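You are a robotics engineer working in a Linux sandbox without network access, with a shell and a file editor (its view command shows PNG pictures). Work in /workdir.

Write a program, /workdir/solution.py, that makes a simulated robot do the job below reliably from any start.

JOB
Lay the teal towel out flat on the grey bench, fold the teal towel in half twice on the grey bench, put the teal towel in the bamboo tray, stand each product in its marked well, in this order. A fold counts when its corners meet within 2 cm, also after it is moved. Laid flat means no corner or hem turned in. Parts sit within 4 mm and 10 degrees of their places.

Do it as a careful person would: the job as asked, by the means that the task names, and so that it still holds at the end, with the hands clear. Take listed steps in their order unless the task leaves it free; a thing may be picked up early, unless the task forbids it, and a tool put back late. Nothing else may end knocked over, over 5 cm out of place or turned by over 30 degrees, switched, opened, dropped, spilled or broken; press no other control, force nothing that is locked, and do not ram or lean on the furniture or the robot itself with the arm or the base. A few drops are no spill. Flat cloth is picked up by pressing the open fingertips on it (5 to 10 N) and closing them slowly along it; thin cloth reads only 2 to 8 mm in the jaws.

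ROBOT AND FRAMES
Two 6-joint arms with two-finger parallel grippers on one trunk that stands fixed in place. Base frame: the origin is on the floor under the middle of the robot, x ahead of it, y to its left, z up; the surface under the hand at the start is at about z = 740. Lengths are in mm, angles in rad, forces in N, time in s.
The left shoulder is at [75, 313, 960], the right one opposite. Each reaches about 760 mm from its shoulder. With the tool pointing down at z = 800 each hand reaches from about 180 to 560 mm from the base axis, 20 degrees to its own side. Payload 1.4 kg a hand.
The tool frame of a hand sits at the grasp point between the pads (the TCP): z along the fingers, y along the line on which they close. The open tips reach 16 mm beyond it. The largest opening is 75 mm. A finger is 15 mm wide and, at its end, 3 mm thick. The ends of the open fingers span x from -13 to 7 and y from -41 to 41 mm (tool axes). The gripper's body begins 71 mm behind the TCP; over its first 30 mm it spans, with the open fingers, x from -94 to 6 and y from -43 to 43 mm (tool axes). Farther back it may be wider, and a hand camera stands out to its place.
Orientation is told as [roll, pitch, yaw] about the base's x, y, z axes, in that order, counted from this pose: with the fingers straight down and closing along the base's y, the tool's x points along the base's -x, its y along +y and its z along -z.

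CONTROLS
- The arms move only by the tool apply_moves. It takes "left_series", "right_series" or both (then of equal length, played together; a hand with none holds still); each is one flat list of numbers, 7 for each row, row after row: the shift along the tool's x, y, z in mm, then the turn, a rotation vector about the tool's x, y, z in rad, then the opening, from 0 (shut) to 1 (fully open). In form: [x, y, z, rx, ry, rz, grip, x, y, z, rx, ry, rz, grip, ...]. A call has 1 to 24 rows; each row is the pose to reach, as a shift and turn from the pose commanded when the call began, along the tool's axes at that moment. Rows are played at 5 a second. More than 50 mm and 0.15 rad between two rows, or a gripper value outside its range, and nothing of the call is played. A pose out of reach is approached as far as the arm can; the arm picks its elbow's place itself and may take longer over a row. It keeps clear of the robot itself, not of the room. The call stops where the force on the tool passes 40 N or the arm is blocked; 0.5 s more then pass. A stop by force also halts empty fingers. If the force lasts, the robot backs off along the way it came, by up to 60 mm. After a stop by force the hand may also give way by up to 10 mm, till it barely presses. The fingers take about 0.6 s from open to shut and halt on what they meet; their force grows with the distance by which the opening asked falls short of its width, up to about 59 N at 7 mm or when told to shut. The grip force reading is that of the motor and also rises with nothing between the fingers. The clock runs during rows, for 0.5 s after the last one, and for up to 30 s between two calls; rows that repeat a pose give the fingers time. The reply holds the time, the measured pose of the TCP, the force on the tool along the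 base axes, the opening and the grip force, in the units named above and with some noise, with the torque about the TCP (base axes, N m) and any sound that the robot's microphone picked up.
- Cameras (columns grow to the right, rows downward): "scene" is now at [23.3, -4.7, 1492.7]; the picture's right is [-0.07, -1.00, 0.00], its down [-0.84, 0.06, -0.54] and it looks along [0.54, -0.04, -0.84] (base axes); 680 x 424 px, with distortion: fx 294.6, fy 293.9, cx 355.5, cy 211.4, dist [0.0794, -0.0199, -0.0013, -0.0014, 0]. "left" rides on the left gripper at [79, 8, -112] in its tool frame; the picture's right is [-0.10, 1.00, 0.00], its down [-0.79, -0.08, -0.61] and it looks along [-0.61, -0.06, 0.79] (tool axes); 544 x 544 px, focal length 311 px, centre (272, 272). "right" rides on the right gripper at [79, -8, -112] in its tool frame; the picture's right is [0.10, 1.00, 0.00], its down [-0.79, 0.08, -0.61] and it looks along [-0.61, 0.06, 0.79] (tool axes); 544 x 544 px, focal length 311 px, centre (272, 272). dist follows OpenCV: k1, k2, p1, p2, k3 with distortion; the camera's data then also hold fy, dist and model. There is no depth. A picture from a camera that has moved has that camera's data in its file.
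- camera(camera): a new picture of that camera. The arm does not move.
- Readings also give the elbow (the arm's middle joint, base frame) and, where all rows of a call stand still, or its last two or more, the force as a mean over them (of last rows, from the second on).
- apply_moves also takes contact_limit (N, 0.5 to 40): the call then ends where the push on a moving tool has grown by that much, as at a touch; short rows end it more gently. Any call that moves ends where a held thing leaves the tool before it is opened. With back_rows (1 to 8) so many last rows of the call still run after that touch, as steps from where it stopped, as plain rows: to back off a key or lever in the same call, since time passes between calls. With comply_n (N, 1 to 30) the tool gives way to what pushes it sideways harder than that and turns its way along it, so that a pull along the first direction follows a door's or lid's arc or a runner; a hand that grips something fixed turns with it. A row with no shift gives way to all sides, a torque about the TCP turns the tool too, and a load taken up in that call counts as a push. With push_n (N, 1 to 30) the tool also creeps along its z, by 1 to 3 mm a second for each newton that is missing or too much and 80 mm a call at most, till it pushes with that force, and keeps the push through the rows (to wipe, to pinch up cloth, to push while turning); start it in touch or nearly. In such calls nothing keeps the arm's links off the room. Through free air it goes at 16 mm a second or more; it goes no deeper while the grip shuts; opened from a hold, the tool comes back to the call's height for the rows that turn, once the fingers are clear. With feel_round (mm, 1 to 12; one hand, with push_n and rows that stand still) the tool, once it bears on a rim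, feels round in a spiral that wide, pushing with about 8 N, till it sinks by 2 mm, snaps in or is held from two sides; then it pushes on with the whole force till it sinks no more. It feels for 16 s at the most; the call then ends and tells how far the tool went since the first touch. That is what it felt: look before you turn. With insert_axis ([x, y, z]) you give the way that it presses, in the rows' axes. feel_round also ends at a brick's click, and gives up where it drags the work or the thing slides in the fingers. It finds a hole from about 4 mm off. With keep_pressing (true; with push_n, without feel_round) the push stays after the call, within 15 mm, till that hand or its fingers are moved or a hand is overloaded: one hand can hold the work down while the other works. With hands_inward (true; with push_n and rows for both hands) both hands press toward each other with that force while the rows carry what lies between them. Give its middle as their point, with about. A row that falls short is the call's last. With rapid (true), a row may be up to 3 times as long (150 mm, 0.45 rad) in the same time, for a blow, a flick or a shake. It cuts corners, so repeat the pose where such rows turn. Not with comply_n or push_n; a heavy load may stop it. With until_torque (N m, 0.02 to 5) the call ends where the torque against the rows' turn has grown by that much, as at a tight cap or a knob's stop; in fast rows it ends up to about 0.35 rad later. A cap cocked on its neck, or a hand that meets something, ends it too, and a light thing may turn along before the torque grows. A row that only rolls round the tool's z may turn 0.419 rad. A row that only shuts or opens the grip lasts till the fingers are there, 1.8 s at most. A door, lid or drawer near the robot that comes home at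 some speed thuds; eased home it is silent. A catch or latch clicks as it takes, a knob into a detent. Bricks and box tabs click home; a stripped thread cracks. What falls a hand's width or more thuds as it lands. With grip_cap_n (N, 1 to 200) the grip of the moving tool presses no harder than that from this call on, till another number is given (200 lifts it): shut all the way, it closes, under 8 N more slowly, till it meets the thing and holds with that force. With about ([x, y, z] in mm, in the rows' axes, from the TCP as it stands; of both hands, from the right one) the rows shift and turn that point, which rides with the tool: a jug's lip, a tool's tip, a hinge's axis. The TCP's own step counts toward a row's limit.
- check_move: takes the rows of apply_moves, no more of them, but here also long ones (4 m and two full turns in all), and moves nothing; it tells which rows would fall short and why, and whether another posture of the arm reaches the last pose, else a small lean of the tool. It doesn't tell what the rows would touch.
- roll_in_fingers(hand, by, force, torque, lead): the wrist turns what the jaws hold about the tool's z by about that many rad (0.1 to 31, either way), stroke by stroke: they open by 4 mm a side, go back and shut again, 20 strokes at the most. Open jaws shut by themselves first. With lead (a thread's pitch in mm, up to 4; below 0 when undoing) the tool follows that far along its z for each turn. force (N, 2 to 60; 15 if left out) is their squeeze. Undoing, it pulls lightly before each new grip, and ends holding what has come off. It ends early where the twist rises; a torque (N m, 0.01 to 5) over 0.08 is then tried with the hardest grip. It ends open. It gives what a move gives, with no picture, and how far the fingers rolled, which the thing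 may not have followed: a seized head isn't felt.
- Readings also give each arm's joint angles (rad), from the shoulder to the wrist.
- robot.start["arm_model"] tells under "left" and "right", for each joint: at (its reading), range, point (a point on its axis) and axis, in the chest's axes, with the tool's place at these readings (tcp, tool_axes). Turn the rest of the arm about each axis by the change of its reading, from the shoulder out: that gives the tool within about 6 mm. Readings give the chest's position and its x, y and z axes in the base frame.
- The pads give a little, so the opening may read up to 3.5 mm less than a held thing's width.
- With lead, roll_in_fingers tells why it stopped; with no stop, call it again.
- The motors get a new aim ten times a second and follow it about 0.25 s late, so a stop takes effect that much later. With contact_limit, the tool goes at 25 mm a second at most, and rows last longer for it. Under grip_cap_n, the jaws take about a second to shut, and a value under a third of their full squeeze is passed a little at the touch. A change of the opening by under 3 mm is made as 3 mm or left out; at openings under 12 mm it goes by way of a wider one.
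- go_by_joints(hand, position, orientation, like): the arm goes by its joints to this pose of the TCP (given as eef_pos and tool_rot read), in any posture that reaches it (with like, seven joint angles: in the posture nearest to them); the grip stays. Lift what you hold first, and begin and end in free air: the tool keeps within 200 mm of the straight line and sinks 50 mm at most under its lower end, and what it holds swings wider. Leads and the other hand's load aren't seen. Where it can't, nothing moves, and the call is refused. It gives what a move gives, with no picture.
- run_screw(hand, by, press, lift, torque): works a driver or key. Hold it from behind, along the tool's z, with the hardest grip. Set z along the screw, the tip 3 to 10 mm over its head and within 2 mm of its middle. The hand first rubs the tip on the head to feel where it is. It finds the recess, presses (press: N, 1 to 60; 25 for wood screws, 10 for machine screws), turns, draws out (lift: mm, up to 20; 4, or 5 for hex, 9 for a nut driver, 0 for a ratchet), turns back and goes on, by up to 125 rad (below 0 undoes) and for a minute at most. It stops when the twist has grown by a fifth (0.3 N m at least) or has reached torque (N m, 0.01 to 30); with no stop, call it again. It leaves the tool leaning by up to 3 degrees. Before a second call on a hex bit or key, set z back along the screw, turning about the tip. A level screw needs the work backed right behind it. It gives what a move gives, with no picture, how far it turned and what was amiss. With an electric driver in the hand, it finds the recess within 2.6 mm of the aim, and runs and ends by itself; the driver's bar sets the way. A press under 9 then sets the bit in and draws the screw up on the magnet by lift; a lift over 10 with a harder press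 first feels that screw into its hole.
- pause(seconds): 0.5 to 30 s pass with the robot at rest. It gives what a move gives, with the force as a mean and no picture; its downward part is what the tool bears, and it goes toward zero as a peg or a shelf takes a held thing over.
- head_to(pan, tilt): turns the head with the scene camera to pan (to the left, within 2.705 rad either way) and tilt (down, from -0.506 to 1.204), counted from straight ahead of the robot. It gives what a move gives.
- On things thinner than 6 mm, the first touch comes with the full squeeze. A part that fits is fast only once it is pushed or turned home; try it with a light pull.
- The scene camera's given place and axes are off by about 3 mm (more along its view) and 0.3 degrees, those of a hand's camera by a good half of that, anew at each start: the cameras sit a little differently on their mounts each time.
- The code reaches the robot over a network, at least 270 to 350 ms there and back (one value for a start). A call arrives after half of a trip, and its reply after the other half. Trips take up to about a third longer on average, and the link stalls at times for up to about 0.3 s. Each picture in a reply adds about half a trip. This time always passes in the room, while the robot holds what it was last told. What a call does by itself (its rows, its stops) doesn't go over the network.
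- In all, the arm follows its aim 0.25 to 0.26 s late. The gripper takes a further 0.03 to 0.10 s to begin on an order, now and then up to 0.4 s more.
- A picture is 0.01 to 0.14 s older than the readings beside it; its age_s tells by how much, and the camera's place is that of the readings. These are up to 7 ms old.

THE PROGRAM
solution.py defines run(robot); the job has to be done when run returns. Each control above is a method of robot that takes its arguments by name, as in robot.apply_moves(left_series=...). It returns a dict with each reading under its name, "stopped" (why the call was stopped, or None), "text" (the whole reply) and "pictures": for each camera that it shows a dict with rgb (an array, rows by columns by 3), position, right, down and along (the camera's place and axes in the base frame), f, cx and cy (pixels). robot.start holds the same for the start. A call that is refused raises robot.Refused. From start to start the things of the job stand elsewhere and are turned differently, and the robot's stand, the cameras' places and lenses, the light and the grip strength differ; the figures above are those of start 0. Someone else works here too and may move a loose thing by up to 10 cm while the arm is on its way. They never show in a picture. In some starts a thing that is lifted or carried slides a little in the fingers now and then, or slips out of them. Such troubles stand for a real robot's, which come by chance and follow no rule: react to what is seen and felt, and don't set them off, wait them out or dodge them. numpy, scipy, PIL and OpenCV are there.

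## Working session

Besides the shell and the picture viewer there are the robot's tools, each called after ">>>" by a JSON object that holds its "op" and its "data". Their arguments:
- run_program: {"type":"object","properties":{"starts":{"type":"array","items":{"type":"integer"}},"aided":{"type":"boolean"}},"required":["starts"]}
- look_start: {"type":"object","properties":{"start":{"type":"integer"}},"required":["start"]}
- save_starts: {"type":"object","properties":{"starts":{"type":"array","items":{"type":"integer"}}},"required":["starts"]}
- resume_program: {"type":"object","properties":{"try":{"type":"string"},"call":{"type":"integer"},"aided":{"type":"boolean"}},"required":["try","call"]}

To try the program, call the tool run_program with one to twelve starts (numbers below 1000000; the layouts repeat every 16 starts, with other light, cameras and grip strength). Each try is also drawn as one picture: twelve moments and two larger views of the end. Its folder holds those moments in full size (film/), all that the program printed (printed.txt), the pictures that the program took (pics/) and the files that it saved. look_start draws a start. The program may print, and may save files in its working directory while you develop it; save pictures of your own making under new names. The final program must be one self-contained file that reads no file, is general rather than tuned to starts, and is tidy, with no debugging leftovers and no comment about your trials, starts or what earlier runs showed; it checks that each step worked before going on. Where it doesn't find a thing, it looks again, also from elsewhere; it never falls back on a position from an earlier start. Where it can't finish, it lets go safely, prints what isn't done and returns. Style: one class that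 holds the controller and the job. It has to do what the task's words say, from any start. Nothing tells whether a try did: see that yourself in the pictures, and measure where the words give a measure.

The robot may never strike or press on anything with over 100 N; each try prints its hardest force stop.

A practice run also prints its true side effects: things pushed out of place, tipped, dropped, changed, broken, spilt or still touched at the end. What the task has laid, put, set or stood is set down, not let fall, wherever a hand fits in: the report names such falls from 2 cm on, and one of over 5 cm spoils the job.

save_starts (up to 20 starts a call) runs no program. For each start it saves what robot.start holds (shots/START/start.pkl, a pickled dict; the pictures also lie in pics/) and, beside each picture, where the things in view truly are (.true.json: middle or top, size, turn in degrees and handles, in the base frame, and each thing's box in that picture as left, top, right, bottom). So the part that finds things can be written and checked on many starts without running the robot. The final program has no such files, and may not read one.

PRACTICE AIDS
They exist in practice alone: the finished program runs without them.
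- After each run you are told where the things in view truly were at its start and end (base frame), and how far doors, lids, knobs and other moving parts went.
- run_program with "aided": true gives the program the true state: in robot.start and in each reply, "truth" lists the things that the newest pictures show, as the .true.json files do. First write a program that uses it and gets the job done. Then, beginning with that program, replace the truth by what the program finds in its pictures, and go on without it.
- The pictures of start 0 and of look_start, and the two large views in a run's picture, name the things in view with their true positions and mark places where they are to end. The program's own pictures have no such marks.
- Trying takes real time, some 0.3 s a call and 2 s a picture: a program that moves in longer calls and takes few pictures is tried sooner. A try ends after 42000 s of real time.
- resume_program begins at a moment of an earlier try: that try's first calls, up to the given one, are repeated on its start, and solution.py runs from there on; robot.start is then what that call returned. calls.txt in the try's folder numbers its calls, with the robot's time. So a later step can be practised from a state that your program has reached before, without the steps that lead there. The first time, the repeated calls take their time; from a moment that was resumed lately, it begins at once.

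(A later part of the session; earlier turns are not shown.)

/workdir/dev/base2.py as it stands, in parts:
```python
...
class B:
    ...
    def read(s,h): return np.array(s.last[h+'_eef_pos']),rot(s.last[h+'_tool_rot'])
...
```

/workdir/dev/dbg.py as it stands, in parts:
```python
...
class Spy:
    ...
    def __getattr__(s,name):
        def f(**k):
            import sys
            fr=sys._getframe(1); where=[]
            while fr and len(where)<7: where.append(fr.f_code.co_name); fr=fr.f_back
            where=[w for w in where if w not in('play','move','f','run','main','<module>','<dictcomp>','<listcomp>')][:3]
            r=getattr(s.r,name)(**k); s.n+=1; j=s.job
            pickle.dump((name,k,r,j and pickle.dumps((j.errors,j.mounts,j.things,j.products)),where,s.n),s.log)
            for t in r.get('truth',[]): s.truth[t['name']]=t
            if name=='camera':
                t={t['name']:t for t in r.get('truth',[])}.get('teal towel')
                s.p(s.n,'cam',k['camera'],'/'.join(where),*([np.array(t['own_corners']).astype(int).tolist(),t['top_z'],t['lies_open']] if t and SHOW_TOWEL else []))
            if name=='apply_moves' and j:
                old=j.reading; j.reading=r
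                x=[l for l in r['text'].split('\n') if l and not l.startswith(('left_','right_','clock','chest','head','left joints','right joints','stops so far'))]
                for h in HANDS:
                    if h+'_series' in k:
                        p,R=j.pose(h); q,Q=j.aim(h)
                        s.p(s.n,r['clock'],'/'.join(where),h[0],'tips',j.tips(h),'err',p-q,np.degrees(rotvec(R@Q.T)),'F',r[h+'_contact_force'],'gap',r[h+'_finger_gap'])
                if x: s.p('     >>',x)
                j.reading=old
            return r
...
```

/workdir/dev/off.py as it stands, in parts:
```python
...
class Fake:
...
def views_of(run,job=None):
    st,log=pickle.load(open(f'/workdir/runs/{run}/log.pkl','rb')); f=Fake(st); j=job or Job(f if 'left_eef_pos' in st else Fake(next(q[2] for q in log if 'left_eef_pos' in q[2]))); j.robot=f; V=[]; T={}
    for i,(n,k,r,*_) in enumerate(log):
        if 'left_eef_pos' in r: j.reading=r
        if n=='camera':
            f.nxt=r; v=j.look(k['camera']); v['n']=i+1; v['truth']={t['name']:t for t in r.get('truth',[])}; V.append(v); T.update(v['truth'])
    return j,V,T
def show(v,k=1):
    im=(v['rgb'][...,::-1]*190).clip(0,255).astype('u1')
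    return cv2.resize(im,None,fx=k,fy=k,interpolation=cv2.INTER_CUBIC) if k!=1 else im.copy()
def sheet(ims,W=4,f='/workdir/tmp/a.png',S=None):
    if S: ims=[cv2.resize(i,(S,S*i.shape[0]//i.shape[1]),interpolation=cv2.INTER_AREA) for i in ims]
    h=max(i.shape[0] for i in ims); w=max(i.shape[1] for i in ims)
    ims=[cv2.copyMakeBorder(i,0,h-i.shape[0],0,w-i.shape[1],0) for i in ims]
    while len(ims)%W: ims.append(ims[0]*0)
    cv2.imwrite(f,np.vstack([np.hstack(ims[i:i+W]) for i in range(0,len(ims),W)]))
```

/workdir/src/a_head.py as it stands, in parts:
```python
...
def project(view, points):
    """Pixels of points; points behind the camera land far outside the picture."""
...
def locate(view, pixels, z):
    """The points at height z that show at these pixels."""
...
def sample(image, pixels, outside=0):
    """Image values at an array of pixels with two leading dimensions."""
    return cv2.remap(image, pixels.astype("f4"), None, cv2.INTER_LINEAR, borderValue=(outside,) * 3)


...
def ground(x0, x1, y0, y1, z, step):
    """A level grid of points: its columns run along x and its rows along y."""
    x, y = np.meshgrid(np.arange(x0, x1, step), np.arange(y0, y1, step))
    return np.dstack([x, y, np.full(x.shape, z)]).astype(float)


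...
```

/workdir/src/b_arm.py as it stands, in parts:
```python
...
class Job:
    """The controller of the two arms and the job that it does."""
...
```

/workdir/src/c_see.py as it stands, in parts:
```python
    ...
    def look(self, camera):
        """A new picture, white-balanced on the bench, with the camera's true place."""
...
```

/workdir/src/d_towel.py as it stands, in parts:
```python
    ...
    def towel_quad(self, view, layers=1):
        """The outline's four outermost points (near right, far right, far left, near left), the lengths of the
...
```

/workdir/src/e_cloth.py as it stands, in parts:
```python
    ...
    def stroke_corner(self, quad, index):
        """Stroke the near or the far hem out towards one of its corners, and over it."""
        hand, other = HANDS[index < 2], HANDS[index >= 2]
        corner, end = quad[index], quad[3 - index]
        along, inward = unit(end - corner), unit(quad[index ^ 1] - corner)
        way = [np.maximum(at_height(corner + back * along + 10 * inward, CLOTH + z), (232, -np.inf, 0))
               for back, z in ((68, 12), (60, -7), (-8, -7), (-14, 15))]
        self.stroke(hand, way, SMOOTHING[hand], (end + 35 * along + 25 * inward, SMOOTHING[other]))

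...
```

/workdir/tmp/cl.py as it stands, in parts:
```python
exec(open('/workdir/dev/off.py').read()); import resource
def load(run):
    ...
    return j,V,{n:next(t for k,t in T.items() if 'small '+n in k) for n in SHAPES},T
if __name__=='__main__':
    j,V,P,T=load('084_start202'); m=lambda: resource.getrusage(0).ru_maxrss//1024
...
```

>>> {"op": "run_program", "data": {"starts": [198,199,200,201,202,203,204,205,206,207,208,209], "aided": true}}

```text
start 198: the program ran to its end; ended at 790 s after 262 calls; force stops 0; side effects: none; picture: runs/085_start198/film.png
truly, at the start (base frame, mm): teal towel middle [404.0, 1.0, 758.0], its own corners [[280.0, -23.0, 743.0], [403.0, -98.0, 743.0], [526.0, -28.0, 743.0], [370.0, 110.0, 743.0]], 35% lying open; grey bench top [600.0, -55.0, 740.0], turned -90.0 degrees; facial tray top [407.0, -379.0, 745.0], turned -73.0 degrees; facial caddy middle [656.0, 152.0, 750.0], turned 155.0 degrees; small cleanser bottle middle [472.0, 240.0, 792.0], turned -99.0 degrees; small toner bottle middle [461.0, 173.0, 788.0], turned -99.0 degrees; small serum bottle middle [482.0, 307.0, 781.0], turned -99.0 degrees; small mask jar middle [394.0, 183.0, 769.0], turned -99.0 degrees; small cream jar middle [415.0, 318.0, 768.0], turned -99.0 degrees; small eye gel vial middle [404.0, 251.0, 776.0], turned -99.0 degrees; bamboo tray middle [407.0, -379.0, 751.0], turned -73.0 degrees; goods board middle [438.0, 245.0, 744.0], turned -99.0 degrees
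truly, at the end (base frame, mm): teal towel middle [393.0, -51.0, 745.0], its own corners [[242.0, -196.0, 749.0], [478.0, -156.0, 743.0], [535.0, 109.0, 746.0], [240.0, 79.0, 743.0]], 91% lying open; grey bench top [600.0, -55.0, 740.0], turned -90.0 degrees; facial tray top [407.0, -379.0, 745.0], turned -73.0 degrees; facial caddy middle [656.0, 152.0, 750.0], turned 155.0 degrees; small cleanser bottle middle [472.0, 240.0, 792.0], turned -99.0 degrees; small toner bottle middle [461.0, 173.0, 788.0], turned -99.0 degrees; small serum bottle middle [482.0, 307.0, 781.0], turned -99.0 degrees; small mask jar middle [394.0, 183.0, 769.0], turned -99.0 degrees; small cream jar middle [415.0, 318.0, 768.0], turned -99.0 degrees; small eye gel vial middle [404.0, 251.0, 776.0], turned -99.0 degrees; bamboo tray middle [407.0, -379.0, 751.0], turned -73.0 degrees; goods board middle [438.0, 245.0, 744.0], turned -99.0 degrees
 33 R18/3n1+L24/5 95  97 f1 [[6,-29],[-21,1]] m22 m38|r38:5 l38:2 AGAIN 239  83  86 R22/4n1.....-L12/4 83  90 R20/3 77  99 f1 [[0,-34],[-29,-8]] m34r38:1 l38:5 AGAIN 590  33 R14/4n1...... 37 R7/45 37 R4/5n1.+L18/4 89 EXC RuntimeError('long')

start 199: the program ran to its end; ended at 370 s after 154 calls; force stops 0; side effects: none; picture: runs/085_start199/film.png
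truly, at the start (base frame, mm): teal towel middle [404.0, 1.0, 758.0], its own corners [[280.0, -23.0, 743.0], [403.0, -98.0, 743.0], [526.0, -28.0, 743.0], [370.0, 110.0, 743.0]], 35% lying open; grey bench top [600.0, -55.0, 740.0], turned -90.0 degrees; facial tray top [343.0, -437.0, 745.0], turned -107.0 degrees; facial caddy middle [676.0, 226.0, 750.0], turned -130.0 degrees; small cleanser bottle middle [477.0, 212.0, 792.0], turned -97.0 degrees; small toner bottle middle [470.0, 144.0, 788.0], turned -97.0 degrees; small serum bottle middle [494.0, 355.0, 773.0], turned -131.0 degrees; small mask jar middle [402.0, 152.0, 769.0], turned -97.0 degrees; small cream jar middle [418.0, 287.0, 768.0], turned -97.0 degrees; small eye gel vial middle [410.0, 219.0, 776.0], turned -97.0 degrees; goods board middle [444.0, 216.0, 744.0], turned -97.0 degrees; bamboo tray middle [343.0, -437.0, 751.0], turned -107.0 degrees
truly, at the end (base frame, mm): teal towel middle [392.0, -59.0, 745.0], its own corners [[549.0, -211.0, 743.0], [233.0, -214.0, 747.0], [235.0, 96.0, 743.0], [546.0, 83.0, 743.0]], 95% lying open; grey bench top [600.0, -55.0, 740.0], turned -90.0 degrees; facial tray top [343.0, -437.0, 745.0], turned -107.0 degrees; facial caddy middle [676.0, 226.0, 750.0], turned -130.0 degrees; small cleanser bottle middle [477.0, 212.0, 792.0], turned -97.0 degrees; small toner bottle middle [470.0, 144.0, 788.0], turned -97.0 degrees; small serum bottle middle [494.0, 355.0, 773.0], turned -131.0 degrees; small mask jar middle [402.0, 152.0, 769.0], turned -97.0 degrees; small cream jar middle [418.0, 287.0, 768.0], turned -97.0 degrees; small eye gel vial middle [410.0, 220.0, 776.0], turned -97.0 degrees; bamboo tray middle [343.0, -437.0, 751.0],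 turned -107.0 degrees; goods board middle [444.0, 216.0, 744.0], turned -97.0 degrees
 33 R16/6n1+L20/5 83  91  87  99 f1 [[5,-5],[-33,2]] m30r38:0 r44:0 r50:7 r43:4 l38:3 AGAIN 299  87  91  87  95 b1EXC TypeError('tuple indices must be integers or slices, not numpy.bool')

start 200: the program ran to its end; ended at 814 s after 346 calls; force stops 2, the hardest at 46 N; side effects: none; picture: runs/085_start200/film.png
truly, at the start (base frame, mm): teal towel middle [404.0, 1.0, 758.0], its own corners [[280.0, -23.0, 743.0], [403.0, -98.0, 743.0], [526.0, -28.0, 743.0], [370.0, 110.0, 743.0]], 35% lying open; grey bench top [600.0, -55.0, 740.0], turned -90.0 degrees; facial tray top [355.0, -404.0, 745.0], turned -66.0 degrees; facial caddy middle [671.0, 267.0, 750.0], turned -167.0 degrees; small cleanser bottle middle [465.0, 250.0, 792.0], turned -95.0 degrees; small toner bottle middle [458.0, 182.0, 788.0], turned -95.0 degrees; small serum bottle middle [471.0, 318.0, 781.0], turned -95.0 degrees; small mask jar middle [391.0, 189.0, 769.0], turned -95.0 degrees; small cream jar middle [403.0, 324.0, 768.0], turned -95.0 degrees; small eye gel vial middle [397.0, 256.0, 776.0], turned -95.0 degrees; goods board middle [431.0, 253.0, 744.0], turned -95.0 degrees; bamboo tray middle [355.0, -404.0, 751.0], turned -66.0 degrees
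truly, at the end (base frame, mm): teal towel middle [313.0, -125.0, 756.0], its own corners [[240.0, -32.0, 750.0], [280.0, -150.0, 776.0], [267.0, -20.0, 743.0], [256.0, -20.0, 746.0]], 27% lying open; grey bench top [600.0, -55.0, 740.0], turned -90.0 degrees; facial tray top [355.0, -404.0, 745.0], turned -66.0 degrees; facial caddy middle [671.0, 267.0, 750.0], turned -167.0 degrees; small cleanser bottle middle [465.0, 250.0, 792.0], turned -95.0 degrees; small toner bottle middle [458.0, 182.0, 788.0], turned -95.0 degrees; small serum bottle middle [471.0, 318.0, 781.0], turned -95.0 degrees; small mask jar middle [391.0, 189.0, 769.0], turned -95.0 degrees; small cream jar middle [403.0, 324.0, 768.0], turned -95.0 degrees; small eye gel vial middle [397.0, 256.0, 776.0], turned -95.0 degrees; bamboo tray middle [355.0, -404.0, 751.0], turned -66.0 degrees; goods board middle [431.0, 253.0, 744.0], turned -95.0 degrees
 33 R17/4n1+L30/4 86  90  91  93  96  100 f1 [[13,-4],[-14,6]] m19 m16| [[12,-4],[7,-5],[-133,-128]] 191 m11 h17| [[11,-5],[10,-3],[-146,-124]] 197 m13 h30|r34:0 r40:3 l38:0 l44:5 AGAIN 483  90  92  98 f1 [[11,0],[-15,5]] m19 m6| [[11,0],[13,-4],[-29,-5]] 42 m38 h-9| [[12,-1],[15,-4],[7,-4]] 16 m10 h23|r34:0 r40:8 r33:4 l38:0 l44:0 l50:11 l43:7 AGAIN 812  26 EXC RuntimeError('long')

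start 201: the program ran to its end; ended at 732 s after 274 calls; force stops 0; side effects: none; picture: runs/085_start201/film.png
truly, at the start (base frame, mm): teal towel middle [404.0, -49.0, 758.0], its own corners [[280.0, -73.0, 743.0], [403.0, -148.0, 743.0], [526.0, -78.0, 743.0], [370.0, 60.0, 743.0]], 35% lying open; grey bench top [600.0, -105.0, 740.0], turned -90.0 degrees; facial tray top [383.0, -418.0, 745.0], turned -87.0 degrees; facial caddy middle [637.0, 104.0, 750.0], turned -6.0 degrees; small cleanser bottle middle [482.0, 204.0, 792.0], turned -89.0 degrees; small toner bottle middle [483.0, 136.0, 788.0], turned -89.0 degrees; small serum bottle middle [480.0, 272.0, 781.0], turned -89.0 degrees; small mask jar middle [415.0, 135.0, 769.0], turned -89.0 degrees; small cream jar middle [412.0, 271.0, 768.0], turned -89.0 degrees; small eye gel vial middle [414.0, 203.0, 776.0], turned -89.0 degrees; bamboo tray middle [383.0, -418.0, 751.0], turned -87.0 degrees; goods board middle [448.0, 204.0, 744.0], turned -89.0 degrees
truly, at the end (base frame, mm): teal towel middle [377.0, -110.0, 747.0], its own corners [[225.0, 20.0, 743.0], [496.0, 26.0, 776.0], [513.0, -261.0, 743.0], [238.0, -260.0, 754.0]], 82% lying open; grey bench top [600.0, -105.0, 740.0], turned -90.0 degrees; facial tray top [383.0, -418.0, 745.0], turned -87.0 degrees; facial caddy middle [637.0, 104.0, 750.0], turned -6.0 degrees; small cleanser bottle middle [482.0, 204.0, 792.0], turned -89.0 degrees; small toner bottle middle [483.0, 136.0, 788.0], turned -89.0 degrees; small serum bottle middle [480.0, 272.0, 781.0], turned -89.0 degrees; small mask jar middle [415.0, 135.0, 769.0], turned -89.0 degrees; small cream jar middle [412.0, 271.0, 768.0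], turned -89.0 degrees; small eye gel vial middle [414.0, 203.0, 776.0], turned -89.0 degrees; bamboo tray middle [383.0, -418.0, 751.0], turned -87.0 degrees; goods board middle [448.0, 204.0, 744.0], turned -89.0 degrees
 33 R19/4n1+L29/4 69 R19/5n1+R10/5n1+R11/4n1-L16/74-L4/7 61  97  100 f1 [[7,-8],[-22,5]] m24 m12| [[9,-7],[-3,-4],[-15,-14]] 25 m22 h2| [[10,-6],[-1,2],[-6,-2]] 17 m14 h12|TRAY[4,5] [[7,-5],[3,5],[-11,1]] 19 m15 h-10|True 504 TRAY[4,5] [[7,-5],[3,5],[-11,1]] 19 m16 h4|r34:0 r40:4 R10/4n0+L32/4 74  76 R29/5n1..+L14/4 82 EXC RuntimeError('long')

start 202: the program ran to its end; ended at 200 s after 83 calls; force stops 0; side effects: none; picture: runs/085_start202/film.png
truly, at the start (base frame, mm): teal towel middle [404.0, 1.0, 758.0], its own corners [[280.0, -23.0, 743.0], [403.0, -98.0, 743.0], [526.0, -28.0, 743.0], [370.0, 110.0, 743.0]], 35% lying open; grey bench top [600.0, -55.0, 740.0], turned -90.0 degrees; facial tray top [419.0, -454.0, 745.0], turned -70.0 degrees; facial caddy middle [663.0, 120.0, 750.0], turned -77.0 degrees; small cleanser bottle middle [473.0, 244.0, 792.0], turned -85.0 degrees; small toner bottle middle [478.0, 176.0, 788.0], turned -85.0 degrees; small serum bottle middle [452.0, 385.0, 752.0], turned -176.0 degrees; small mask jar middle [411.0, 170.0, 769.0], turned -85.0 degrees; small cream jar middle [399.0, 306.0, 768.0], turned -85.0 degrees; small eye gel vial middle [405.0, 238.0, 776.0], turned -85.0 degrees; goods board middle [439.0, 241.0, 744.0], turned -85.0 degrees; bamboo tray middle [419.0, -454.0, 751.0], turned -70.0 degrees
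truly, at the end (base frame, mm): teal towel middle [369.0, -26.0, 744.0], its own corners [[224.0, -201.0, 747.0], [532.0, -154.0, 743.0], [512.0, 144.0, 748.0], [218.0, 78.0, 743.0]], 95% lying open; grey bench top [600.0, -55.0, 740.0], turned -90.0 degrees; facial tray top [419.0, -454.0, 745.0], turned -70.0 degrees; facial caddy middle [663.0, 120.0, 750.0], turned -77.0 degrees; small cleanser bottle middle [473.0, 244.0, 792.0], turned -85.0 degrees; small toner bottle middle [478.0, 176.0, 788.0], turned -85.0 degrees; small serum bottle middle [452.0, 385.0, 752.0], turned -176.0 degrees; small mask jar middle [411.0, 170.0, 769.0], turned -85.0 degrees; small cream jar middle [399.0, 306.0, 768.0], turned -85.0 degrees; small eye gel vial middle [405.0, 238.0, 776.0], turned -85.0 degrees; bamboo tray middle [419.0, -454.0, 751.0], turned -70.0 degrees; goods board middle [439.0, 241.0, 744.0], turned -85.0 degrees
 33 R16/5n1+L26/3 75  89  89  92  92  93  93  94 b0EXC TypeError('tuple indices must be integers or slices, not numpy.bool')

start 203: the program ran to its end; ended at 789 s after 287 calls; force stops 1, the hardest at 44 N; side effects: none; picture: runs/085_start203/film.png
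truly, at the start (base frame, mm): teal towel middle [404.0, 1.0, 758.0], its own corners [[280.0, -23.0, 743.0], [403.0, -98.0, 743.0], [526.0, -28.0, 743.0], [370.0, 110.0, 743.0]], 35% lying open; grey bench top [600.0, -55.0, 740.0], turned -90.0 degrees; facial tray top [324.0, -349.0, 745.0], turned -85.0 degrees; facial caddy middle [637.0, 150.0, 750.0], turned 8.0 degrees; small cleanser bottle middle [469.0, 241.0, 792.0], turned -84.0 degrees; small toner bottle middle [476.0, 174.0, 788.0], turned -84.0 degrees; small serum bottle middle [453.0, 383.0, 752.0], turned -172.0 degrees; small mask jar middle [408.0, 167.0, 769.0], turned -84.0 degrees; small cream jar middle [394.0, 302.0, 768.0], turned -84.0 degrees; small eye gel vial middle [401.0, 235.0, 776.0], turned -84.0 degrees; bamboo tray middle [324.0, -349.0, 751.0], turned -85.0 degrees; goods board middle [435.0, 238.0, 744.0], turned -84.0 degrees
truly, at the end (base frame, mm): teal towel middle [258.0, -39.0, 753.0], its own corners [[247.0, 151.0, 743.0], [224.0, 58.0, 743.0], [305.0, -128.0, 777.0], [391.0, -125.0, 746.0]], 44% lying open; grey bench top [600.0, -55.0, 740.0], turned -90.0 degrees; facial tray top [324.0, -349.0, 745.0], turned -85.0 degrees; facial caddy middle [637.0, 150.0, 750.0], turned 8.0 degrees; small cleanser bottle middle [469.0, 241.0, 792.0], turned -84.0 degrees; small toner bottle middle [476.0, 174.0, 788.0], turned -84.0 degrees; small serum bottle middle [453.0, 383.0, 752.0], turned -172.0 degrees; small mask jar middle [408.0, 167.0, 769.0], turned -84.0 degrees; small cream jar middle [394.0, 302.0, 768.0], turned -84.0 degrees; small eye gel vial middle [401.0, 235.0, 776.0], turned -84.0 degrees; bamboo tray middle [324.0, -349.0, 751.0], turned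 -85.0 degrees; goods board middle [435.0, 238.0, 744.0], turned -84.0 degrees
 33 R19/4n1+L23/4 88  92  97  98 f1 [[10,-8],[-17,5]] m22 m16|AGAIN 226  47 R22/4n0+L19/4 76  77 R21/5n1-L5/7 29 R10/3n0..+L30/4 60 R31/4n1.-R21/4n1+L7/0.-L8/5 60 R21/2n1.+L14/1 35 R18/2n0-L5/4 42 EXC RuntimeError('long')

start 204: the program ran to its end; ended at 101 s after 41 calls; force stops 0; side effects: none; picture: runs/085_start204/film.png
truly, at the start (base frame, mm): teal towel middle [404.0, -49.0, 758.0], its own corners [[280.0, -73.0, 743.0], [403.0, -148.0, 743.0], [526.0, -78.0, 743.0], [370.0, 60.0, 743.0]], 35% lying open; grey bench top [600.0, -105.0, 740.0], turned -90.0 degrees; facial tray top [448.0, -420.0, 745.0], turned -120.0 degrees; facial caddy middle [647.0, 178.0, 750.0], turned 140.0 degrees; small cleanser bottle middle [469.0, 192.0, 792.0], turned -101.0 degrees; small toner bottle middle [456.0, 125.0, 788.0], turned -101.0 degrees; small serum bottle middle [482.0, 258.0, 781.0], turned -101.0 degrees; small mask jar middle [390.0, 137.0, 769.0], turned -101.0 degrees; small cream jar middle [415.0, 271.0, 768.0], turned -101.0 degrees; small eye gel vial middle [402.0, 204.0, 776.0], turned -101.0 degrees; goods board middle [436.0, 198.0, 744.0], turned -101.0 degrees; bamboo tray middle [448.0, -420.0, 751.0], turned -120.0 degrees
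truly, at the end (base frame, mm): teal towel middle [373.0, -61.0, 744.0], its own corners [[219.0, -225.0, 748.0], [532.0, -201.0, 743.0], [508.0, 111.0, 743.0], [215.0, 80.0, 744.0]], 95% lying open; grey bench top [600.0, -105.0, 740.0], turned -90.0 degrees; facial tray top [448.0, -420.0, 745.0], turned -120.0 degrees; facial caddy middle [647.0, 178.0, 750.0], turned 140.0 degrees; small cleanser bottle middle [469.0, 192.0, 792.0], turned -101.0 degrees; small toner bottle middle [456.0, 125.0, 788.0], turned -101.0 degrees; small serum bottle middle [482.0, 258.0, 781.0], turned -101.0 degrees; small mask jar middle [390.0, 137.0, 769.0], turned -101.0 degrees; small cream jar middle [415.0, 271.0, 768.0], turned -101.0 degrees; small eye gel vial middle [402.0, 204.0, 776.0], turned -101.0 degrees; bamboo tray middle [448.0, -420.0, 751.0], turned -120.0 degrees; goods board middle [436.0, 198.0, 744.0], turned -101.0 degrees
 33 R22/5n1+L20/4 88  94 b0EXC TypeError('tuple indices must be integers or slices, not numpy.bool')

start 205: the program ran to its end; ended at 111 s after 41 calls; force stops 0; side effects: none; picture: runs/085_start205/film.png
truly, at the start (base frame, mm): teal towel middle [404.0, 101.0, 758.0], its own corners [[280.0, 77.0, 743.0], [403.0, 2.0, 743.0], [526.0, 72.0, 743.0], [370.0, 210.0, 743.0]], 35% lying open; grey bench top [600.0, 45.0, 740.0], turned -90.0 degrees; facial tray top [360.0, -261.0, 745.0], turned -110.0 degrees; facial caddy middle [668.0, 263.0, 750.0], turned 71.0 degrees; small cleanser bottle middle [466.0, 339.0, 792.0], turned -94.0 degrees; small toner bottle middle [461.0, 271.0, 788.0], turned -94.0 degrees; small serum bottle middle [471.0, 407.0, 781.0], turned -94.0 degrees; small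 mask jar middle [393.0, 276.0, 769.0], turned -94.0 degrees; small cream jar middle [373.0, 459.0, 764.0], turned 179.0 degrees; small eye gel vial middle [398.0, 344.0, 776.0], turned -94.0 degrees; bamboo tray middle [360.0, -261.0, 751.0], turned -110.0 degrees; goods board middle [432.0, 341.0, 744.0], turned -94.0 degrees
truly, at the end (base frame, mm): teal towel middle [383.0, 80.0, 744.0], its own corners [[228.0, -78.0, 747.0], [541.0, -65.0, 743.0], [527.0, 248.0, 745.0], [217.0, 219.0, 744.0]], 96% lying open; grey bench top [600.0, 45.0, 740.0], turned -90.0 degrees; facial tray top [360.0, -261.0, 745.0], turned -110.0 degrees; facial caddy middle [668.0, 263.0, 750.0], turned 71.0 degrees; small cleanser bottle middle [466.0, 339.0, 792.0], turned -94.0 degrees; small toner bottle middle [461.0, 271.0, 788.0], turned -94.0 degrees; small serum bottle middle [471.0, 407.0, 781.0], turned -94.0 degrees; small mask jar middle [393.0, 276.0, 769.0], turned -94.0 degrees; small cream jar middle [373.0, 459.0, 764.0], turned 179.0 degrees; small eye gel vial middle [398.0, 344.0, 776.0], turned -94.0 degrees; goods board middle [432.0, 341.0, 744.0], turned -94.0 degrees; bamboo tray middle [360.0, -261.0, 751.0], turned -110.0 degrees
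 34 R21/5n1+L21/5 93  97 b0EXC TypeError('tuple indices must be integers or slices, not numpy.bool')

start 206: the program ran to its end; ended at 860 s after 327 calls; force stops 1, the hardest at 47 N; side effects: none; picture: runs/085_start206/film.png
truly, at the start (base frame, mm): teal towel middle [404.0, 1.0, 758.0], its own corners [[280.0, -23.0, 743.0], [403.0, -98.0, 743.0], [526.0, -28.0, 743.0], [370.0, 110.0, 743.0]], 35% lying open; grey bench top [600.0, -55.0, 740.0], turned -90.0 degrees; facial caddy middle [658.0, 205.0, 750.0], turned 89.0 degrees; small cleanser bottle middle [487.0, 266.0, 792.0], turned -91.0 degrees; small toner bottle middle [485.0, 198.0, 788.0], turned -91.0 degrees; small serum bottle middle [488.0, 334.0, 781.0], turned -91.0 degrees; small mask jar middle [417.0, 200.0, 769.0], turned -91.0 degrees; small cream jar middle [420.0, 336.0, 768.0], turned -91.0 degrees; small eye gel vial middle [419.0, 268.0, 776.0], turned -91.0 degrees; goods board middle [453.0, 267.0, 744.0], turned -91.0 degrees
truly, at the end (base frame, mm): teal towel middle [372.0, -51.0, 746.0], its own corners [[215.0, 77.0, 747.0], [249.0, -221.0, 749.0], [555.0, -148.0, 748.0], [458.0, 85.0, 743.0]], 83% lying open; grey bench top [600.0, -55.0, 740.0], turned -90.0 degrees; facial tray top [448.0, -449.0, 745.0], turned -80.0 degrees; facial caddy middle [658.0, 205.0, 750.0], turned 89.0 degrees; small cleanser bottle middle [487.0, 266.0, 792.0], turned -91.0 degrees; small toner bottle middle [485.0, 198.0, 788.0], turned -91.0 degrees; small serum bottle middle [488.0, 334.0, 781.0], turned -91.0 degrees; small mask jar middle [417.0, 200.0, 769.0], turned -91.0 degrees; small cream jar middle [420.0, 336.0, 768.0], turned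 -91.0 degrees; small eye gel vial middle [419.0, 268.0, 776.0], turned -91.0 degrees; bamboo tray middle [448.0, -449.0, 751.0], turned -80.0 degrees; goods board middle [453.0, 267.0, 744.0], turned -91.0 degrees
 33 R20/5n1+L26/4 86  93  97  100 f1 [[11,-5],[-15,4]] m19 m15| [[10,-3],[9,-5],[-9,-14]] 21 m24 h6| [[10,-6],[10,-6],[-1,-3]] 12 m13 h19|TRAY[8,-3] [[8,-3],[9,0],[-7,2]] 16 m14 h8|True 413 TRAY[7,-3] [[8,-3],[9,0],[-7,2]] 16 m8 h5|r34:4 R10/4n0.-L16/4 41 R18/5n1.-L11/5 71  98 f1 [[7,3],[-15,-1]] m18 m5| [[7,3],[8,-4],[-17,10]] 29 m25 h6| [[7,1],[15,-5],[-8,8]] 26 m28 h10|r34:3 l38:6 l31:4 AGAIN 859  81 EXC RuntimeError('long')

start 207: the program ran to its end; ended at 784 s after 313 calls; force stops 0; side effects: none; picture: runs/085_start207/film.png
truly, at the start (base frame, mm): teal towel middle [404.0, 1.0, 758.0], its own corners [[280.0, -23.0, 743.0], [403.0, -98.0, 743.0], [526.0, -28.0, 743.0], [370.0, 110.0, 743.0]], 35% lying open; grey bench top [600.0, -55.0, 740.0], turned -90.0 degrees; facial tray top [351.0, -433.0, 745.0], turned -81.0 degrees; facial caddy middle [666.0, 118.0, 750.0], turned 67.0 degrees; small cleanser bottle middle [485.0, 246.0, 792.0], turned -91.0 degrees; small toner bottle middle [484.0, 178.0, 788.0], turned -91.0 degrees; small serum bottle middle [486.0, 314.0, 781.0], turned -91.0 degrees; small mask jar middle [416.0, 179.0, 769.0], turned -91.0 degrees; small cream jar middle [418.0, 315.0, 768.0], turned -91.0 degrees; small eye gel vial middle [417.0, 247.0, 776.0], turned -91.0 degrees; goods board middle [451.0, 246.0, 744.0], turned -91.0 degrees; bamboo tray middle [351.0, -433.0, 751.0], turned -81.0 degrees
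truly, at the end (base frame, mm): teal towel middle [402.0, 54.0, 754.0], its own corners [[234.0, 111.0, 743.0], [388.0, 83.0, 746.0], [405.0, 123.0, 743.0], [530.0, 72.0, 752.0]], 34% lying open; grey bench top [600.0, -55.0, 740.0], turned -90.0 degrees; facial tray top [351.0, -433.0, 745.0], turned -81.0 degrees; facial caddy middle [666.0, 118.0, 750.0], turned 67.0 degrees; small cleanser bottle middle [485.0, 246.0, 792.0], turned -91.0 degrees; small toner bottle middle [484.0, 178.0, 788.0], turned -91.0 degrees; small serum bottle middle [486.0, 314.0, 781.0], turned -91.0 degrees; small mask jar middle [416.0, 179.0, 769.0], turned -91.0 degrees; small cream jar middle [418.0, 315.0, 768.0], turned -91.0 degrees; small eye gel vial middle [417.0, 247.0, 776.0], turned -91.0 degrees; bamboo tray middle [351.0, -433.0, 751.0], turned -81.0 degrees; goods board middle [451.0, 246.0, 744.0], turned -91.0 degrees
 33 R19/4n1+L32/4 79  84  96  99 f1 [[13,-6],[-16,7]] m20 m17| [[15,-5],[14,-10],[-2,-17]] 21 m23 h12| [[14,-7],[15,-10],[7,-12]] 17 m16 h18|TRAY[-7,-5] [[16,-4],[21,-5],[9,-9]] 22 m18 h12|True 360 TRAY[-7,-5] [[16,-4],[21,-5],[9,-9]] 22 m14 h-15|r34:0 r40:5 R10/5n0-L13/4 72  76  98  101 f1 [[13,-7],[-21,3]] m25 m17| [[12,-7],[-8,4],[-21,6]] 35 m34 h5| [[12,-8],[-6,6],[-14,9]] 32 m32 h-0|r34:0 r40:1 l38:2 AGAIN 782  33 EXC RuntimeError('long')

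start 208: the program ran to its end; ended at 542 s after 191 calls; force stops 0; side effects: none; picture: runs/085_start208/film.png
truly, at the start (base frame, mm): teal towel middle [404.0, 1.0, 758.0], its own corners [[280.0, -23.0, 743.0], [403.0, -98.0, 743.0], [526.0, -28.0, 743.0], [370.0, 110.0, 743.0]], 35% lying open; grey bench top [600.0, -55.0, 740.0], turned -90.0 degrees; facial tray top [399.0, -414.0, 745.0], turned -112.0 degrees; facial caddy middle [657.0, 210.0, 750.0], turned 38.0 degrees; small cleanser bottle middle [473.0, 266.0, 792.0], turned -85.0 degrees; small toner bottle middle [478.0, 198.0, 788.0], turned -85.0 degrees; small serum bottle middle [467.0, 334.0, 781.0], turned -85.0 degrees; small mask jar middle [410.0, 193.0, 769.0], turned -85.0 degrees; small cream jar middle [399.0, 328.0, 768.0], turned -85.0 degrees; small eye gel vial middle [405.0, 261.0, 776.0], turned -85.0 degrees; goods board middle [439.0, 263.0, 744.0], turned -85.0 degrees
truly, at the end (base frame, mm): teal towel middle [389.0, -64.0, 744.0], its own corners [[544.0, 96.0, 743.0], [506.0, -212.0, 743.0], [234.0, -226.0, 743.0], [231.0, 81.0, 759.0]], 94% lying open; grey bench top [600.0, -55.0, 740.0], turned -90.0 degrees; facial tray top [399.0, -414.0, 745.0], turned -112.0 degrees; facial caddy middle [657.0, 210.0, 750.0], turned 38.0 degrees; small cleanser bottle middle [473.0, 266.0, 792.0], turned -85.0 degrees; small toner bottle middle [478.0, 198.0, 788.0], turned -85.0 degrees; small serum bottle middle [467.0, 334.0, 781.0], turned -85.0 degrees; small mask jar middle [410.0, 193.0, 769.0], turned -85.0 degrees; small cream jar middle [399.0, 328.0, 768.0], turned -85.0 degrees; small eye gel vial middle [405.0, 261.0, 776.0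], turned -85.0 degrees; bamboo tray middle [399.0, -414.0, 751.0], turned -112.0 degrees; goods board middle [439.0, 263.0, 744.0], turned -85.0 degrees
 33 R15/4n1+L21/4 79  88 R19/5n1+R12/4n1-L15/4 55 R27/4n0-L13/5 52 R32/4n1-R31/4n1+R22/4n1.. 31 R25/3n1+L7/3 81  84  82  94 b3EXC TypeError('tuple indices must be integers or slices, not numpy.bool')

start 209: the program ran to its end; ended at 811 s after 331 calls; force stops 0; side effects: none; picture: runs/085_start209/film.png
truly, at the start (base frame, mm): teal towel middle [404.0, 1.0, 758.0], its own corners [[280.0, -23.0, 743.0], [403.0, -98.0, 743.0], [526.0, -28.0, 743.0], [370.0, 110.0, 743.0]], 35% lying open; grey bench top [600.0, -55.0, 740.0], turned -90.0 degrees; facial tray top [405.0, -368.0, 745.0], turned -71.0 degrees; facial caddy middle [634.0, 233.0, 750.0], turned 106.0 degrees; small cleanser bottle middle [462.0, 247.0, 792.0], turned -90.0 degrees; small toner bottle middle [463.0, 179.0, 788.0], turned -90.0 degrees; small serum bottle middle [461.0, 315.0, 781.0], turned -90.0 degrees; small mask jar middle [395.0, 178.0, 769.0], turned -90.0 degrees; small cream jar middle [393.0, 314.0, 768.0], turned -90.0 degrees; small eye gel vial middle [394.0, 246.0, 776.0], turned -90.0 degrees; bamboo tray middle [405.0, -368.0, 751.0], turned -71.0 degrees; goods board middle [428.0, 247.0, 744.0], turned -90.0 degrees
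truly, at the end (base frame, mm): teal towel middle [322.0, -21.0, 748.0], its own corners [[177.0, 113.0, 745.0], [461.0, 80.0, 776.0], [328.0, -136.0, 743.0], [177.0, -155.0, 753.0]], 71% lying open; grey bench top [600.0, -55.0, 740.0], turned -90.0 degrees; facial tray top [405.0, -368.0, 745.0], turned -71.0 degrees; facial caddy middle [634.0, 233.0, 750.0], turned 106.0 degrees; small cleanser bottle middle [462.0, 247.0, 792.0], turned -90.0 degrees; small toner bottle middle [463.0, 179.0, 788.0], turned -90.0 degrees; small serum bottle middle [461.0, 315.0, 781.0], turned -90.0 degrees; small mask jar middle [395.0, 178.0, 769.0], turned -90.0 degrees; small cream jar middle [393.0, 314.0, 768.0], turned -90.0 degrees; small eye gel vial middle [394.0, 246.0, 776.0], turned -90.0 degrees; bamboo tray middle [405.0, -368.0, 751.0], turned -71.0 degrees; goods board middle [428.0, 247.0, 744.0], turned -90.0 degrees
 33 R17/5n1+L28/5 91  97 f1 [[12,-7],[-19,-3]] m21 m15| [[11,-6],[2,5],[-6,7]] 21 m23 h7| [[11,-7],[4,2],[-8,9]] 25 m26 h-12|r34:4 l38:0 l44:4 AGAIN 325  90  93  97 f1 [[16,-5],[-19,0]] m23 m19| [[17,-5],[9,-3],[-2,-1]] 20 m20 h19| [[16,-7],[12,-1],[0,1]] 17 m18 h7|TRAY[12,-6] [[8,-4],[8,2],[-8,3]] 18 m14 h9|True 591 TRAY[12,-6] [[8,-4],[8,2],[-8,3]] 18 m7 h13|r34:0 r40:0 r46:4 R10/4n0.-L20/3 34 R22/5n1+L9/3 72 EXC RuntimeError('long')
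```

```bash
cd /workdir; sed -i 's/HANDS\[index < 2\], HANDS\[index >= 2\]/HANDS if index > 1 else HANDS[::-1]/' src/e_cloth.py; cat > tmp/fl.py <<'EOF'
"fl.py WHERE RUN[:lo:hi]... top views of scene pictures"
exec(open('/workdir/dev/off.py').read())
def scenes(run,pat,cams=('scene',)):
    lo,hi=0,9999
    if ':' in run: run,lo,hi=run.split(':'); lo,hi=int(lo),int(hi)
    d=glob.glob(f'/workdir/runs/{run.replace("_","_*")}')[0]
    st,log=pickle.load(open(d+'/log.pkl','rb')); f=Fake(st if 'left_eef_pos' in st else next(q[2] for q in log if 'left_eef_pos' in q[2])); j=Job(f)
    for n,k,r,state,where,i in log:
        if 'left_eef_pos' in r: j.reading=r
        if n=='camera' and k['camera'] in cams and any(p in '/'.join(where) for p in pat.split(',')) and lo<=i<=hi:
            j.errors,j.mounts,j.things,_=pickle.loads(state); f.nxt=r; v=j.look(k['camera']); v['n']=i; v['run']=d[-3:]; v['where']=where
            v['c']=next((np.array(t['own_corners']) for t in r.get('truth',[]) if t['name']=='teal towel'),None)
            yield j,v
def topview(v,step=2.2,y0=-60):
    g=ground(150,640,y0-245,y0+245,744,step).transpose(1,0,2)[::-1,::-1]
    im=np.ascontiguousarray((sample(v['rgb'],project(v,g))[...,::-1]*230).clip(0,255).astype('u1'))
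    if v['c'] is not None:
        for k,c in enumerate(locate(v,project(v,v['c']),744)): cv2.circle(im,(int((g[0,0,1]-c[1])/step),int((g[0,0,0]-c[0])/step)),2,[(0,0,255),(0,255,255)][k%2],-1)
    cv2.putText(im,f"{v['run']}:{v['n']} {v.get('txt','')}",(2,11),0,0.4,(0,0,0),1,cv2.LINE_AA)
    return im
if __name__=='__main__':
    ims=[]
    for run in sys.argv[2:]:
        for j,v in scenes(run,sys.argv[1]):
            a=j.towel_quad(v)[2]; v['txt']='%d'%(100*a)
            if v['n']>15 and a>float(os.environ.get('A',0)): ims.append(topview(v,float(os.environ.get('S',2.5))))
    sheet(ims,int(os.environ.get('W',9))); print(len(ims))
EOF
A=0.55 python3 tmp/fl.py lay_flat 085_198 085_199 085_200 085_201 085_202 085_203
```

```text
49
```

View /workdir/tmp/a.png

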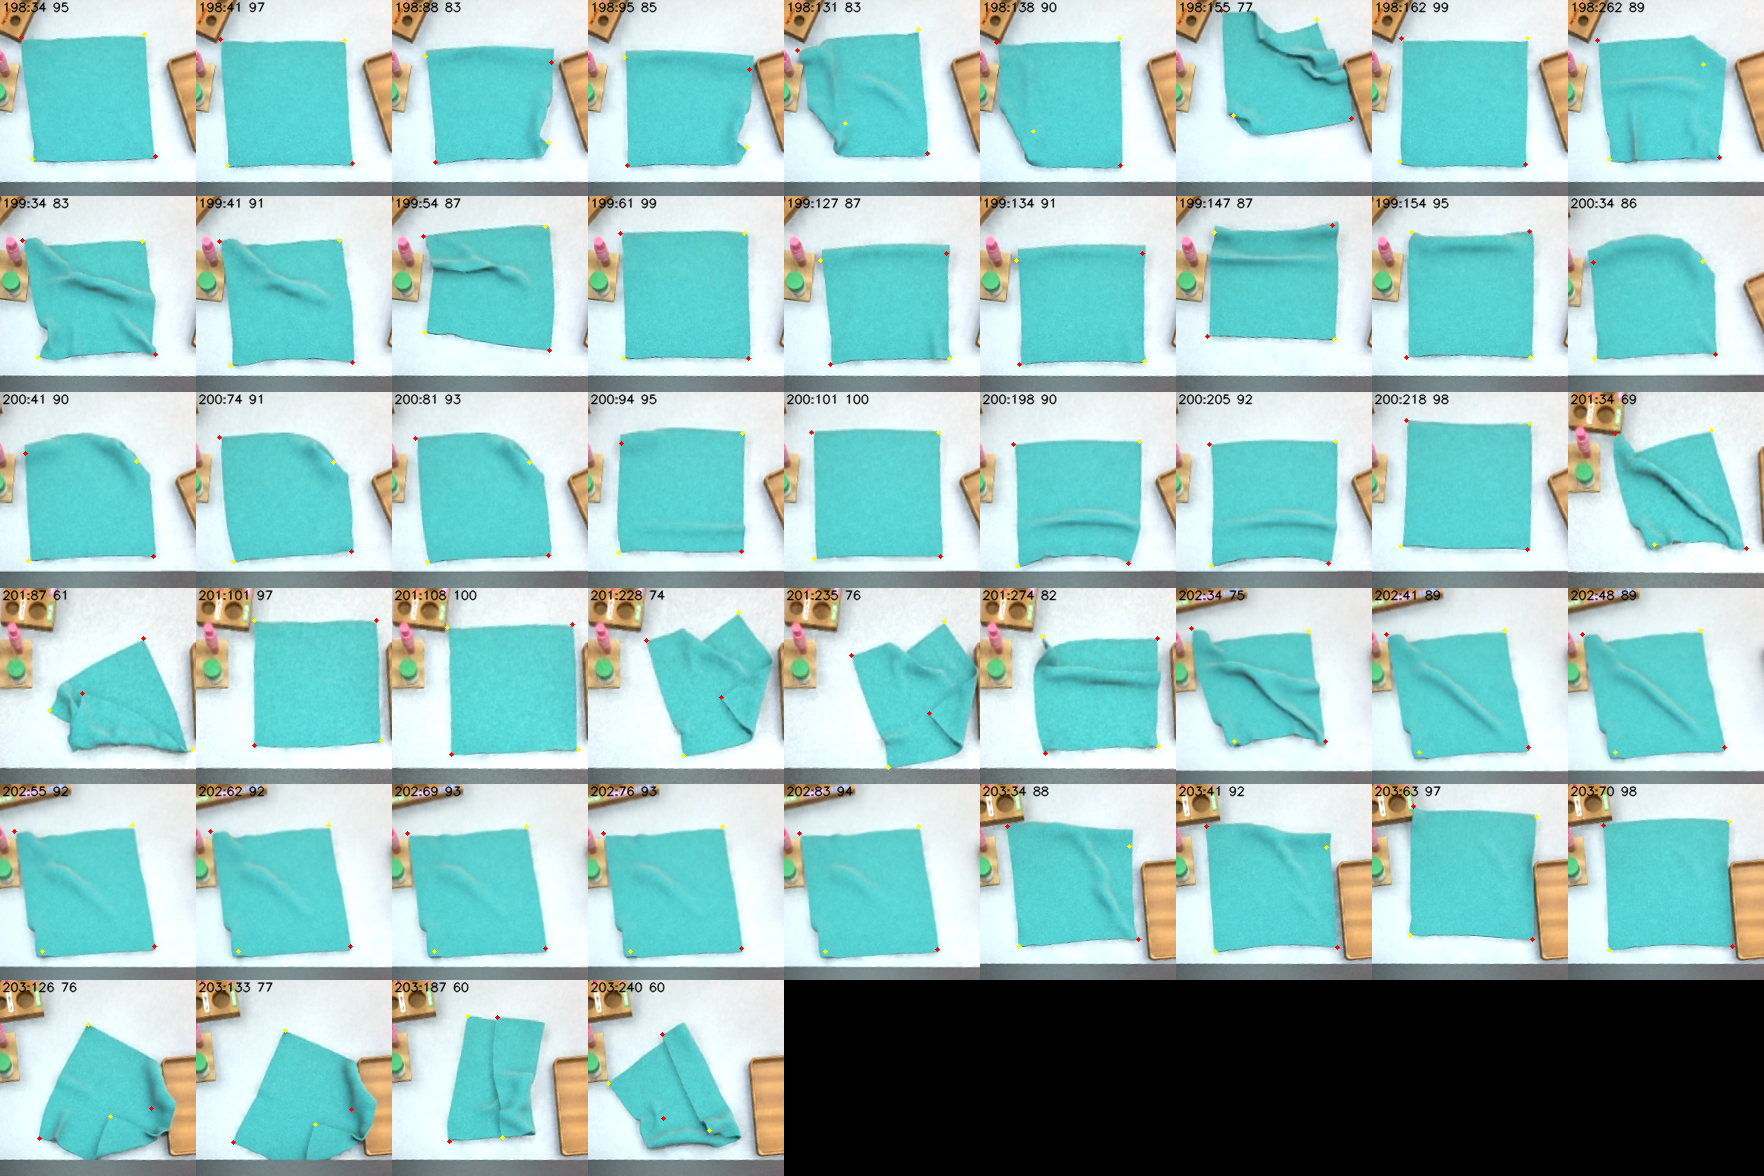

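```bash
cd /workdir; awk '$1>=41 && $1<=58 || /^W /' runs/085_start198/out.txt | sed -n 1,42p | cut -c1-175; cat > tmp/hv.py <<'EOF'
"hv.py RUN:lo:hi ... raw pictures of all cameras"
exec(open('/workdir/tmp/fl.py').read().split("if __name__")[0])
ims=[]; S=int(os.environ.get('S',300))
for run in sys.argv[1:]:
    for j,v in scenes(run,os.environ.get('P',''),os.environ.get('C','scene,left,right').split(',')):
        if v['camera']=='scene': im=topview(v,490/S)
        else:
            im=show(v)
            if v['c'] is not None:
                for k,q in enumerate(project(v,v['c'])): cv2.circle(im,tuple(q.astype(int)),3,[(0,0,255),(0,255,255)][k%2],-1)
            im=cv2.resize(im[:400,72:472],(S,S),interpolation=cv2.INTER_AREA); cv2.putText(im,f"{v['run']}:{v['n']} {v['camera']}",(2,11),0,0.4,(0,0,255),1,cv2.LINE_AA)
        ims.append(im)
sheet(ims,int(os.environ.get('W',6))); print(len(ims))
EOF
python3 tmp/hv.py 085_198:41:62
```

```text
41 cam scene look/overlook/lay_flat [[227, -207, 750], [538, -189, 743], [540, 121, 743], [224, 104, 745]] 750.0 0.99
42 122.3 carry/travel/take_edge l tips [514.2 101.8 805.4] err [-0.8  1.7  1. ] [0.3 0.  0. ] F [-0.9, 0.8, 0.4] gap 74.9
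42 122.3 carry/travel/take_edge r tips [ 512.4 -172.4  808.5] err [ 1.6 -0.3  4. ] [ 0.2 -0.4 -0.1] F [-1.6, -1.0, 0.3] gap 74.9
43 cam right look/take_edge/fold [[227, -207, 750], [538, -189, 743], [540, 121, 743], [224, 104, 745]] 750.0 0.99
44 cam left look/take_edge/fold [[227, -207, 750], [538, -189, 743], [540, 121, 743], [224, 104, 745]] 750.0 0.99
45 125.0 press/pinch/take_edge l tips [515.1 103.  760.2] err [-0.1  0.3  1.7] [-0.1 -0.4 -0. ] F [-1.7, 0.8, 0.4] gap 42.1
45 125.0 press/pinch/take_edge r tips [ 518.4 -170.   763.1] err [ 1.4 -0.9  4.6] [ 0.1 -0.4 -0. ] F [1.0, 0.2, 0.1] gap 42.1
46 126.9 press/pinch/take_edge l tips [515.5 101.8 746.7] err [ 0.4 -0.5 16.2] [-0.1 -0.4 -0. ] F [-8.4, 3.7, 5.7] gap 41.8
46 126.9 press/pinch/take_edge r tips [ 517.7 -169.3  746.9] err [ 2.2 -0.9 16.4] [-0.  -0.3 -0.1] F [2.5, 1.7, 5.4] gap 41.8
47 130.6 pinch/take_edge/fold l tips [514.1  99.2 746. ] err [16.1 -1.8 16.1] [-0.9 -3.3  0.2] F [-6.1, 2.7, 5.7] gap 4.7
47 130.6 pinch/take_edge/fold r tips [ 511.2 -168.3  744.5] err [12.9  1.  14.7] [ 0.1 -3.   0.3] F [1.1, -0.3, 5.3] gap 4.7
48 131.9 carry/rise/take_edge l tips [516.1  98.2 774.9] err [ 1.9 -1.1  0.9] [ 0.1 -0.5 -0.7] F [-10.3, 4.5, 0.2] gap 4.7
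48 131.9 carry/rise/take_edge r tips [ 512.5 -169.7  775.2] err [ 1.1 -1.3  2.7] [-0.4 -0.8  0.2] F [-6.0, -2.0, -0.7] gap 4.7
49 137.8 carry/drape/fold l tips [392.7  75.5 825.9] err [ 0.1 -1.6 -3.1] [-0.3  0.6 -0.3] F [2.5, -1.1, -0.5] gap 4.7
49 137.8 carry/drape/fold r tips [ 392.4 -193.7  826.9] err [-0.9  0.9 -2.1] [0.6 0.4 0. ] F [6.2, 3.5, -2.0] gap 4.7
50 139.3 carry/drape/fold l tips [375.4  74.7 813.5] err [ 0.3 -1.4 -3.5] [-0.2  0.6 -0.1] F [1.7, -1.0, -1.2] gap 4.7
50 139.3 carry/drape/fold r tips [ 375.3 -194.   815.3] err [-0.5  1.6 -1.7] [0.5 0.5 0. ] F [2.0, 0.4, -0.8] gap 4.7
51 cam left look/fold/fold_twice [[287, -206, 749], [382, -211, 813], [381, 89, 808], [305, 106, 745]] 829.0 0.53
52 cam right look/fold/fold_twice [[287, -206, 749], [382, -211, 813], [381, 89, 808], [305, 106, 745]] 829.0 0.53
W left [298.2 103.9 744. ] None [ 77. -29.  69.] [19. 10.]
W right [ 285.2 -204.8  744. ] None [90. 11. 71.] [17. -0.]
53 142.7 carry/drape/fold l tips [360.6  75.8 783.6] err [-0.1  0.3 -3.4] [-0.1  0.9 -0.2] F [1.8, -1.2, -0.8] gap 4.7
53 142.7 carry/drape/fold r tips [ 342.7 -194.7  785. ] err [-1.   0.9 -2. ] [0.5 0.3 0.2] F [1.3, 0.4, -0.4] gap 4.3
54 cam left look/fold/fold_twice [[287, -206, 749], [351, -212, 782], [366, 89, 779], [305, 106, 745]] 796.0 0.53
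55 cam right look/fold/fold_twice [[287, -206, 749], [351, -212, 782], [366, 89, 779], [305, 106, 745]] 796.0 0.53
W left [299.7 103.  744. ] None [ 61. -27.  40.] [19. 10.]
W right [ 283.4 -202.8  744. ] None [59.  8. 41.] [17. -0.]
56 146.0 carry/drape/fold l tips [338.4  73.6 755. ] err [ 1.  -1.  -0.9] [-0.1  0.3 -0.3] F [-1.5, 4.0, 3.3] gap 4.7
56 146.0 carry/drape/fold r tips [ 318.8 -195.9  757.9] err [1.6 0.6 1.9] [-0.  -0.4  0.1] F [-0.2, 1.1, 4.8] gap 2.9
57 cam left look/fold/fold_twice [[281, -206, 748], [328, -214, 755], [344, 86, 751], [308, 107, 746]] 768.0 0.53
58 cam right look/fold/fold_twice [[281, -206, 748], [328, -214, 755], [344, 86, 751], [308, 107, 746]] 768.0 0.53
W left [300.5 104.1 744. ] None [ 38. -30.  11.] [19. 10.]
W right [ 275.6 -203.7  744. ] None [43.  8. 14.] [17. -0.]
W left [283.8  88.6 744. ] None [100. -15.  67.] [16. 15.]
W right [ 278.9 -216.7  744. ] None [93. 16. 70.] [18. -0.]
10
```

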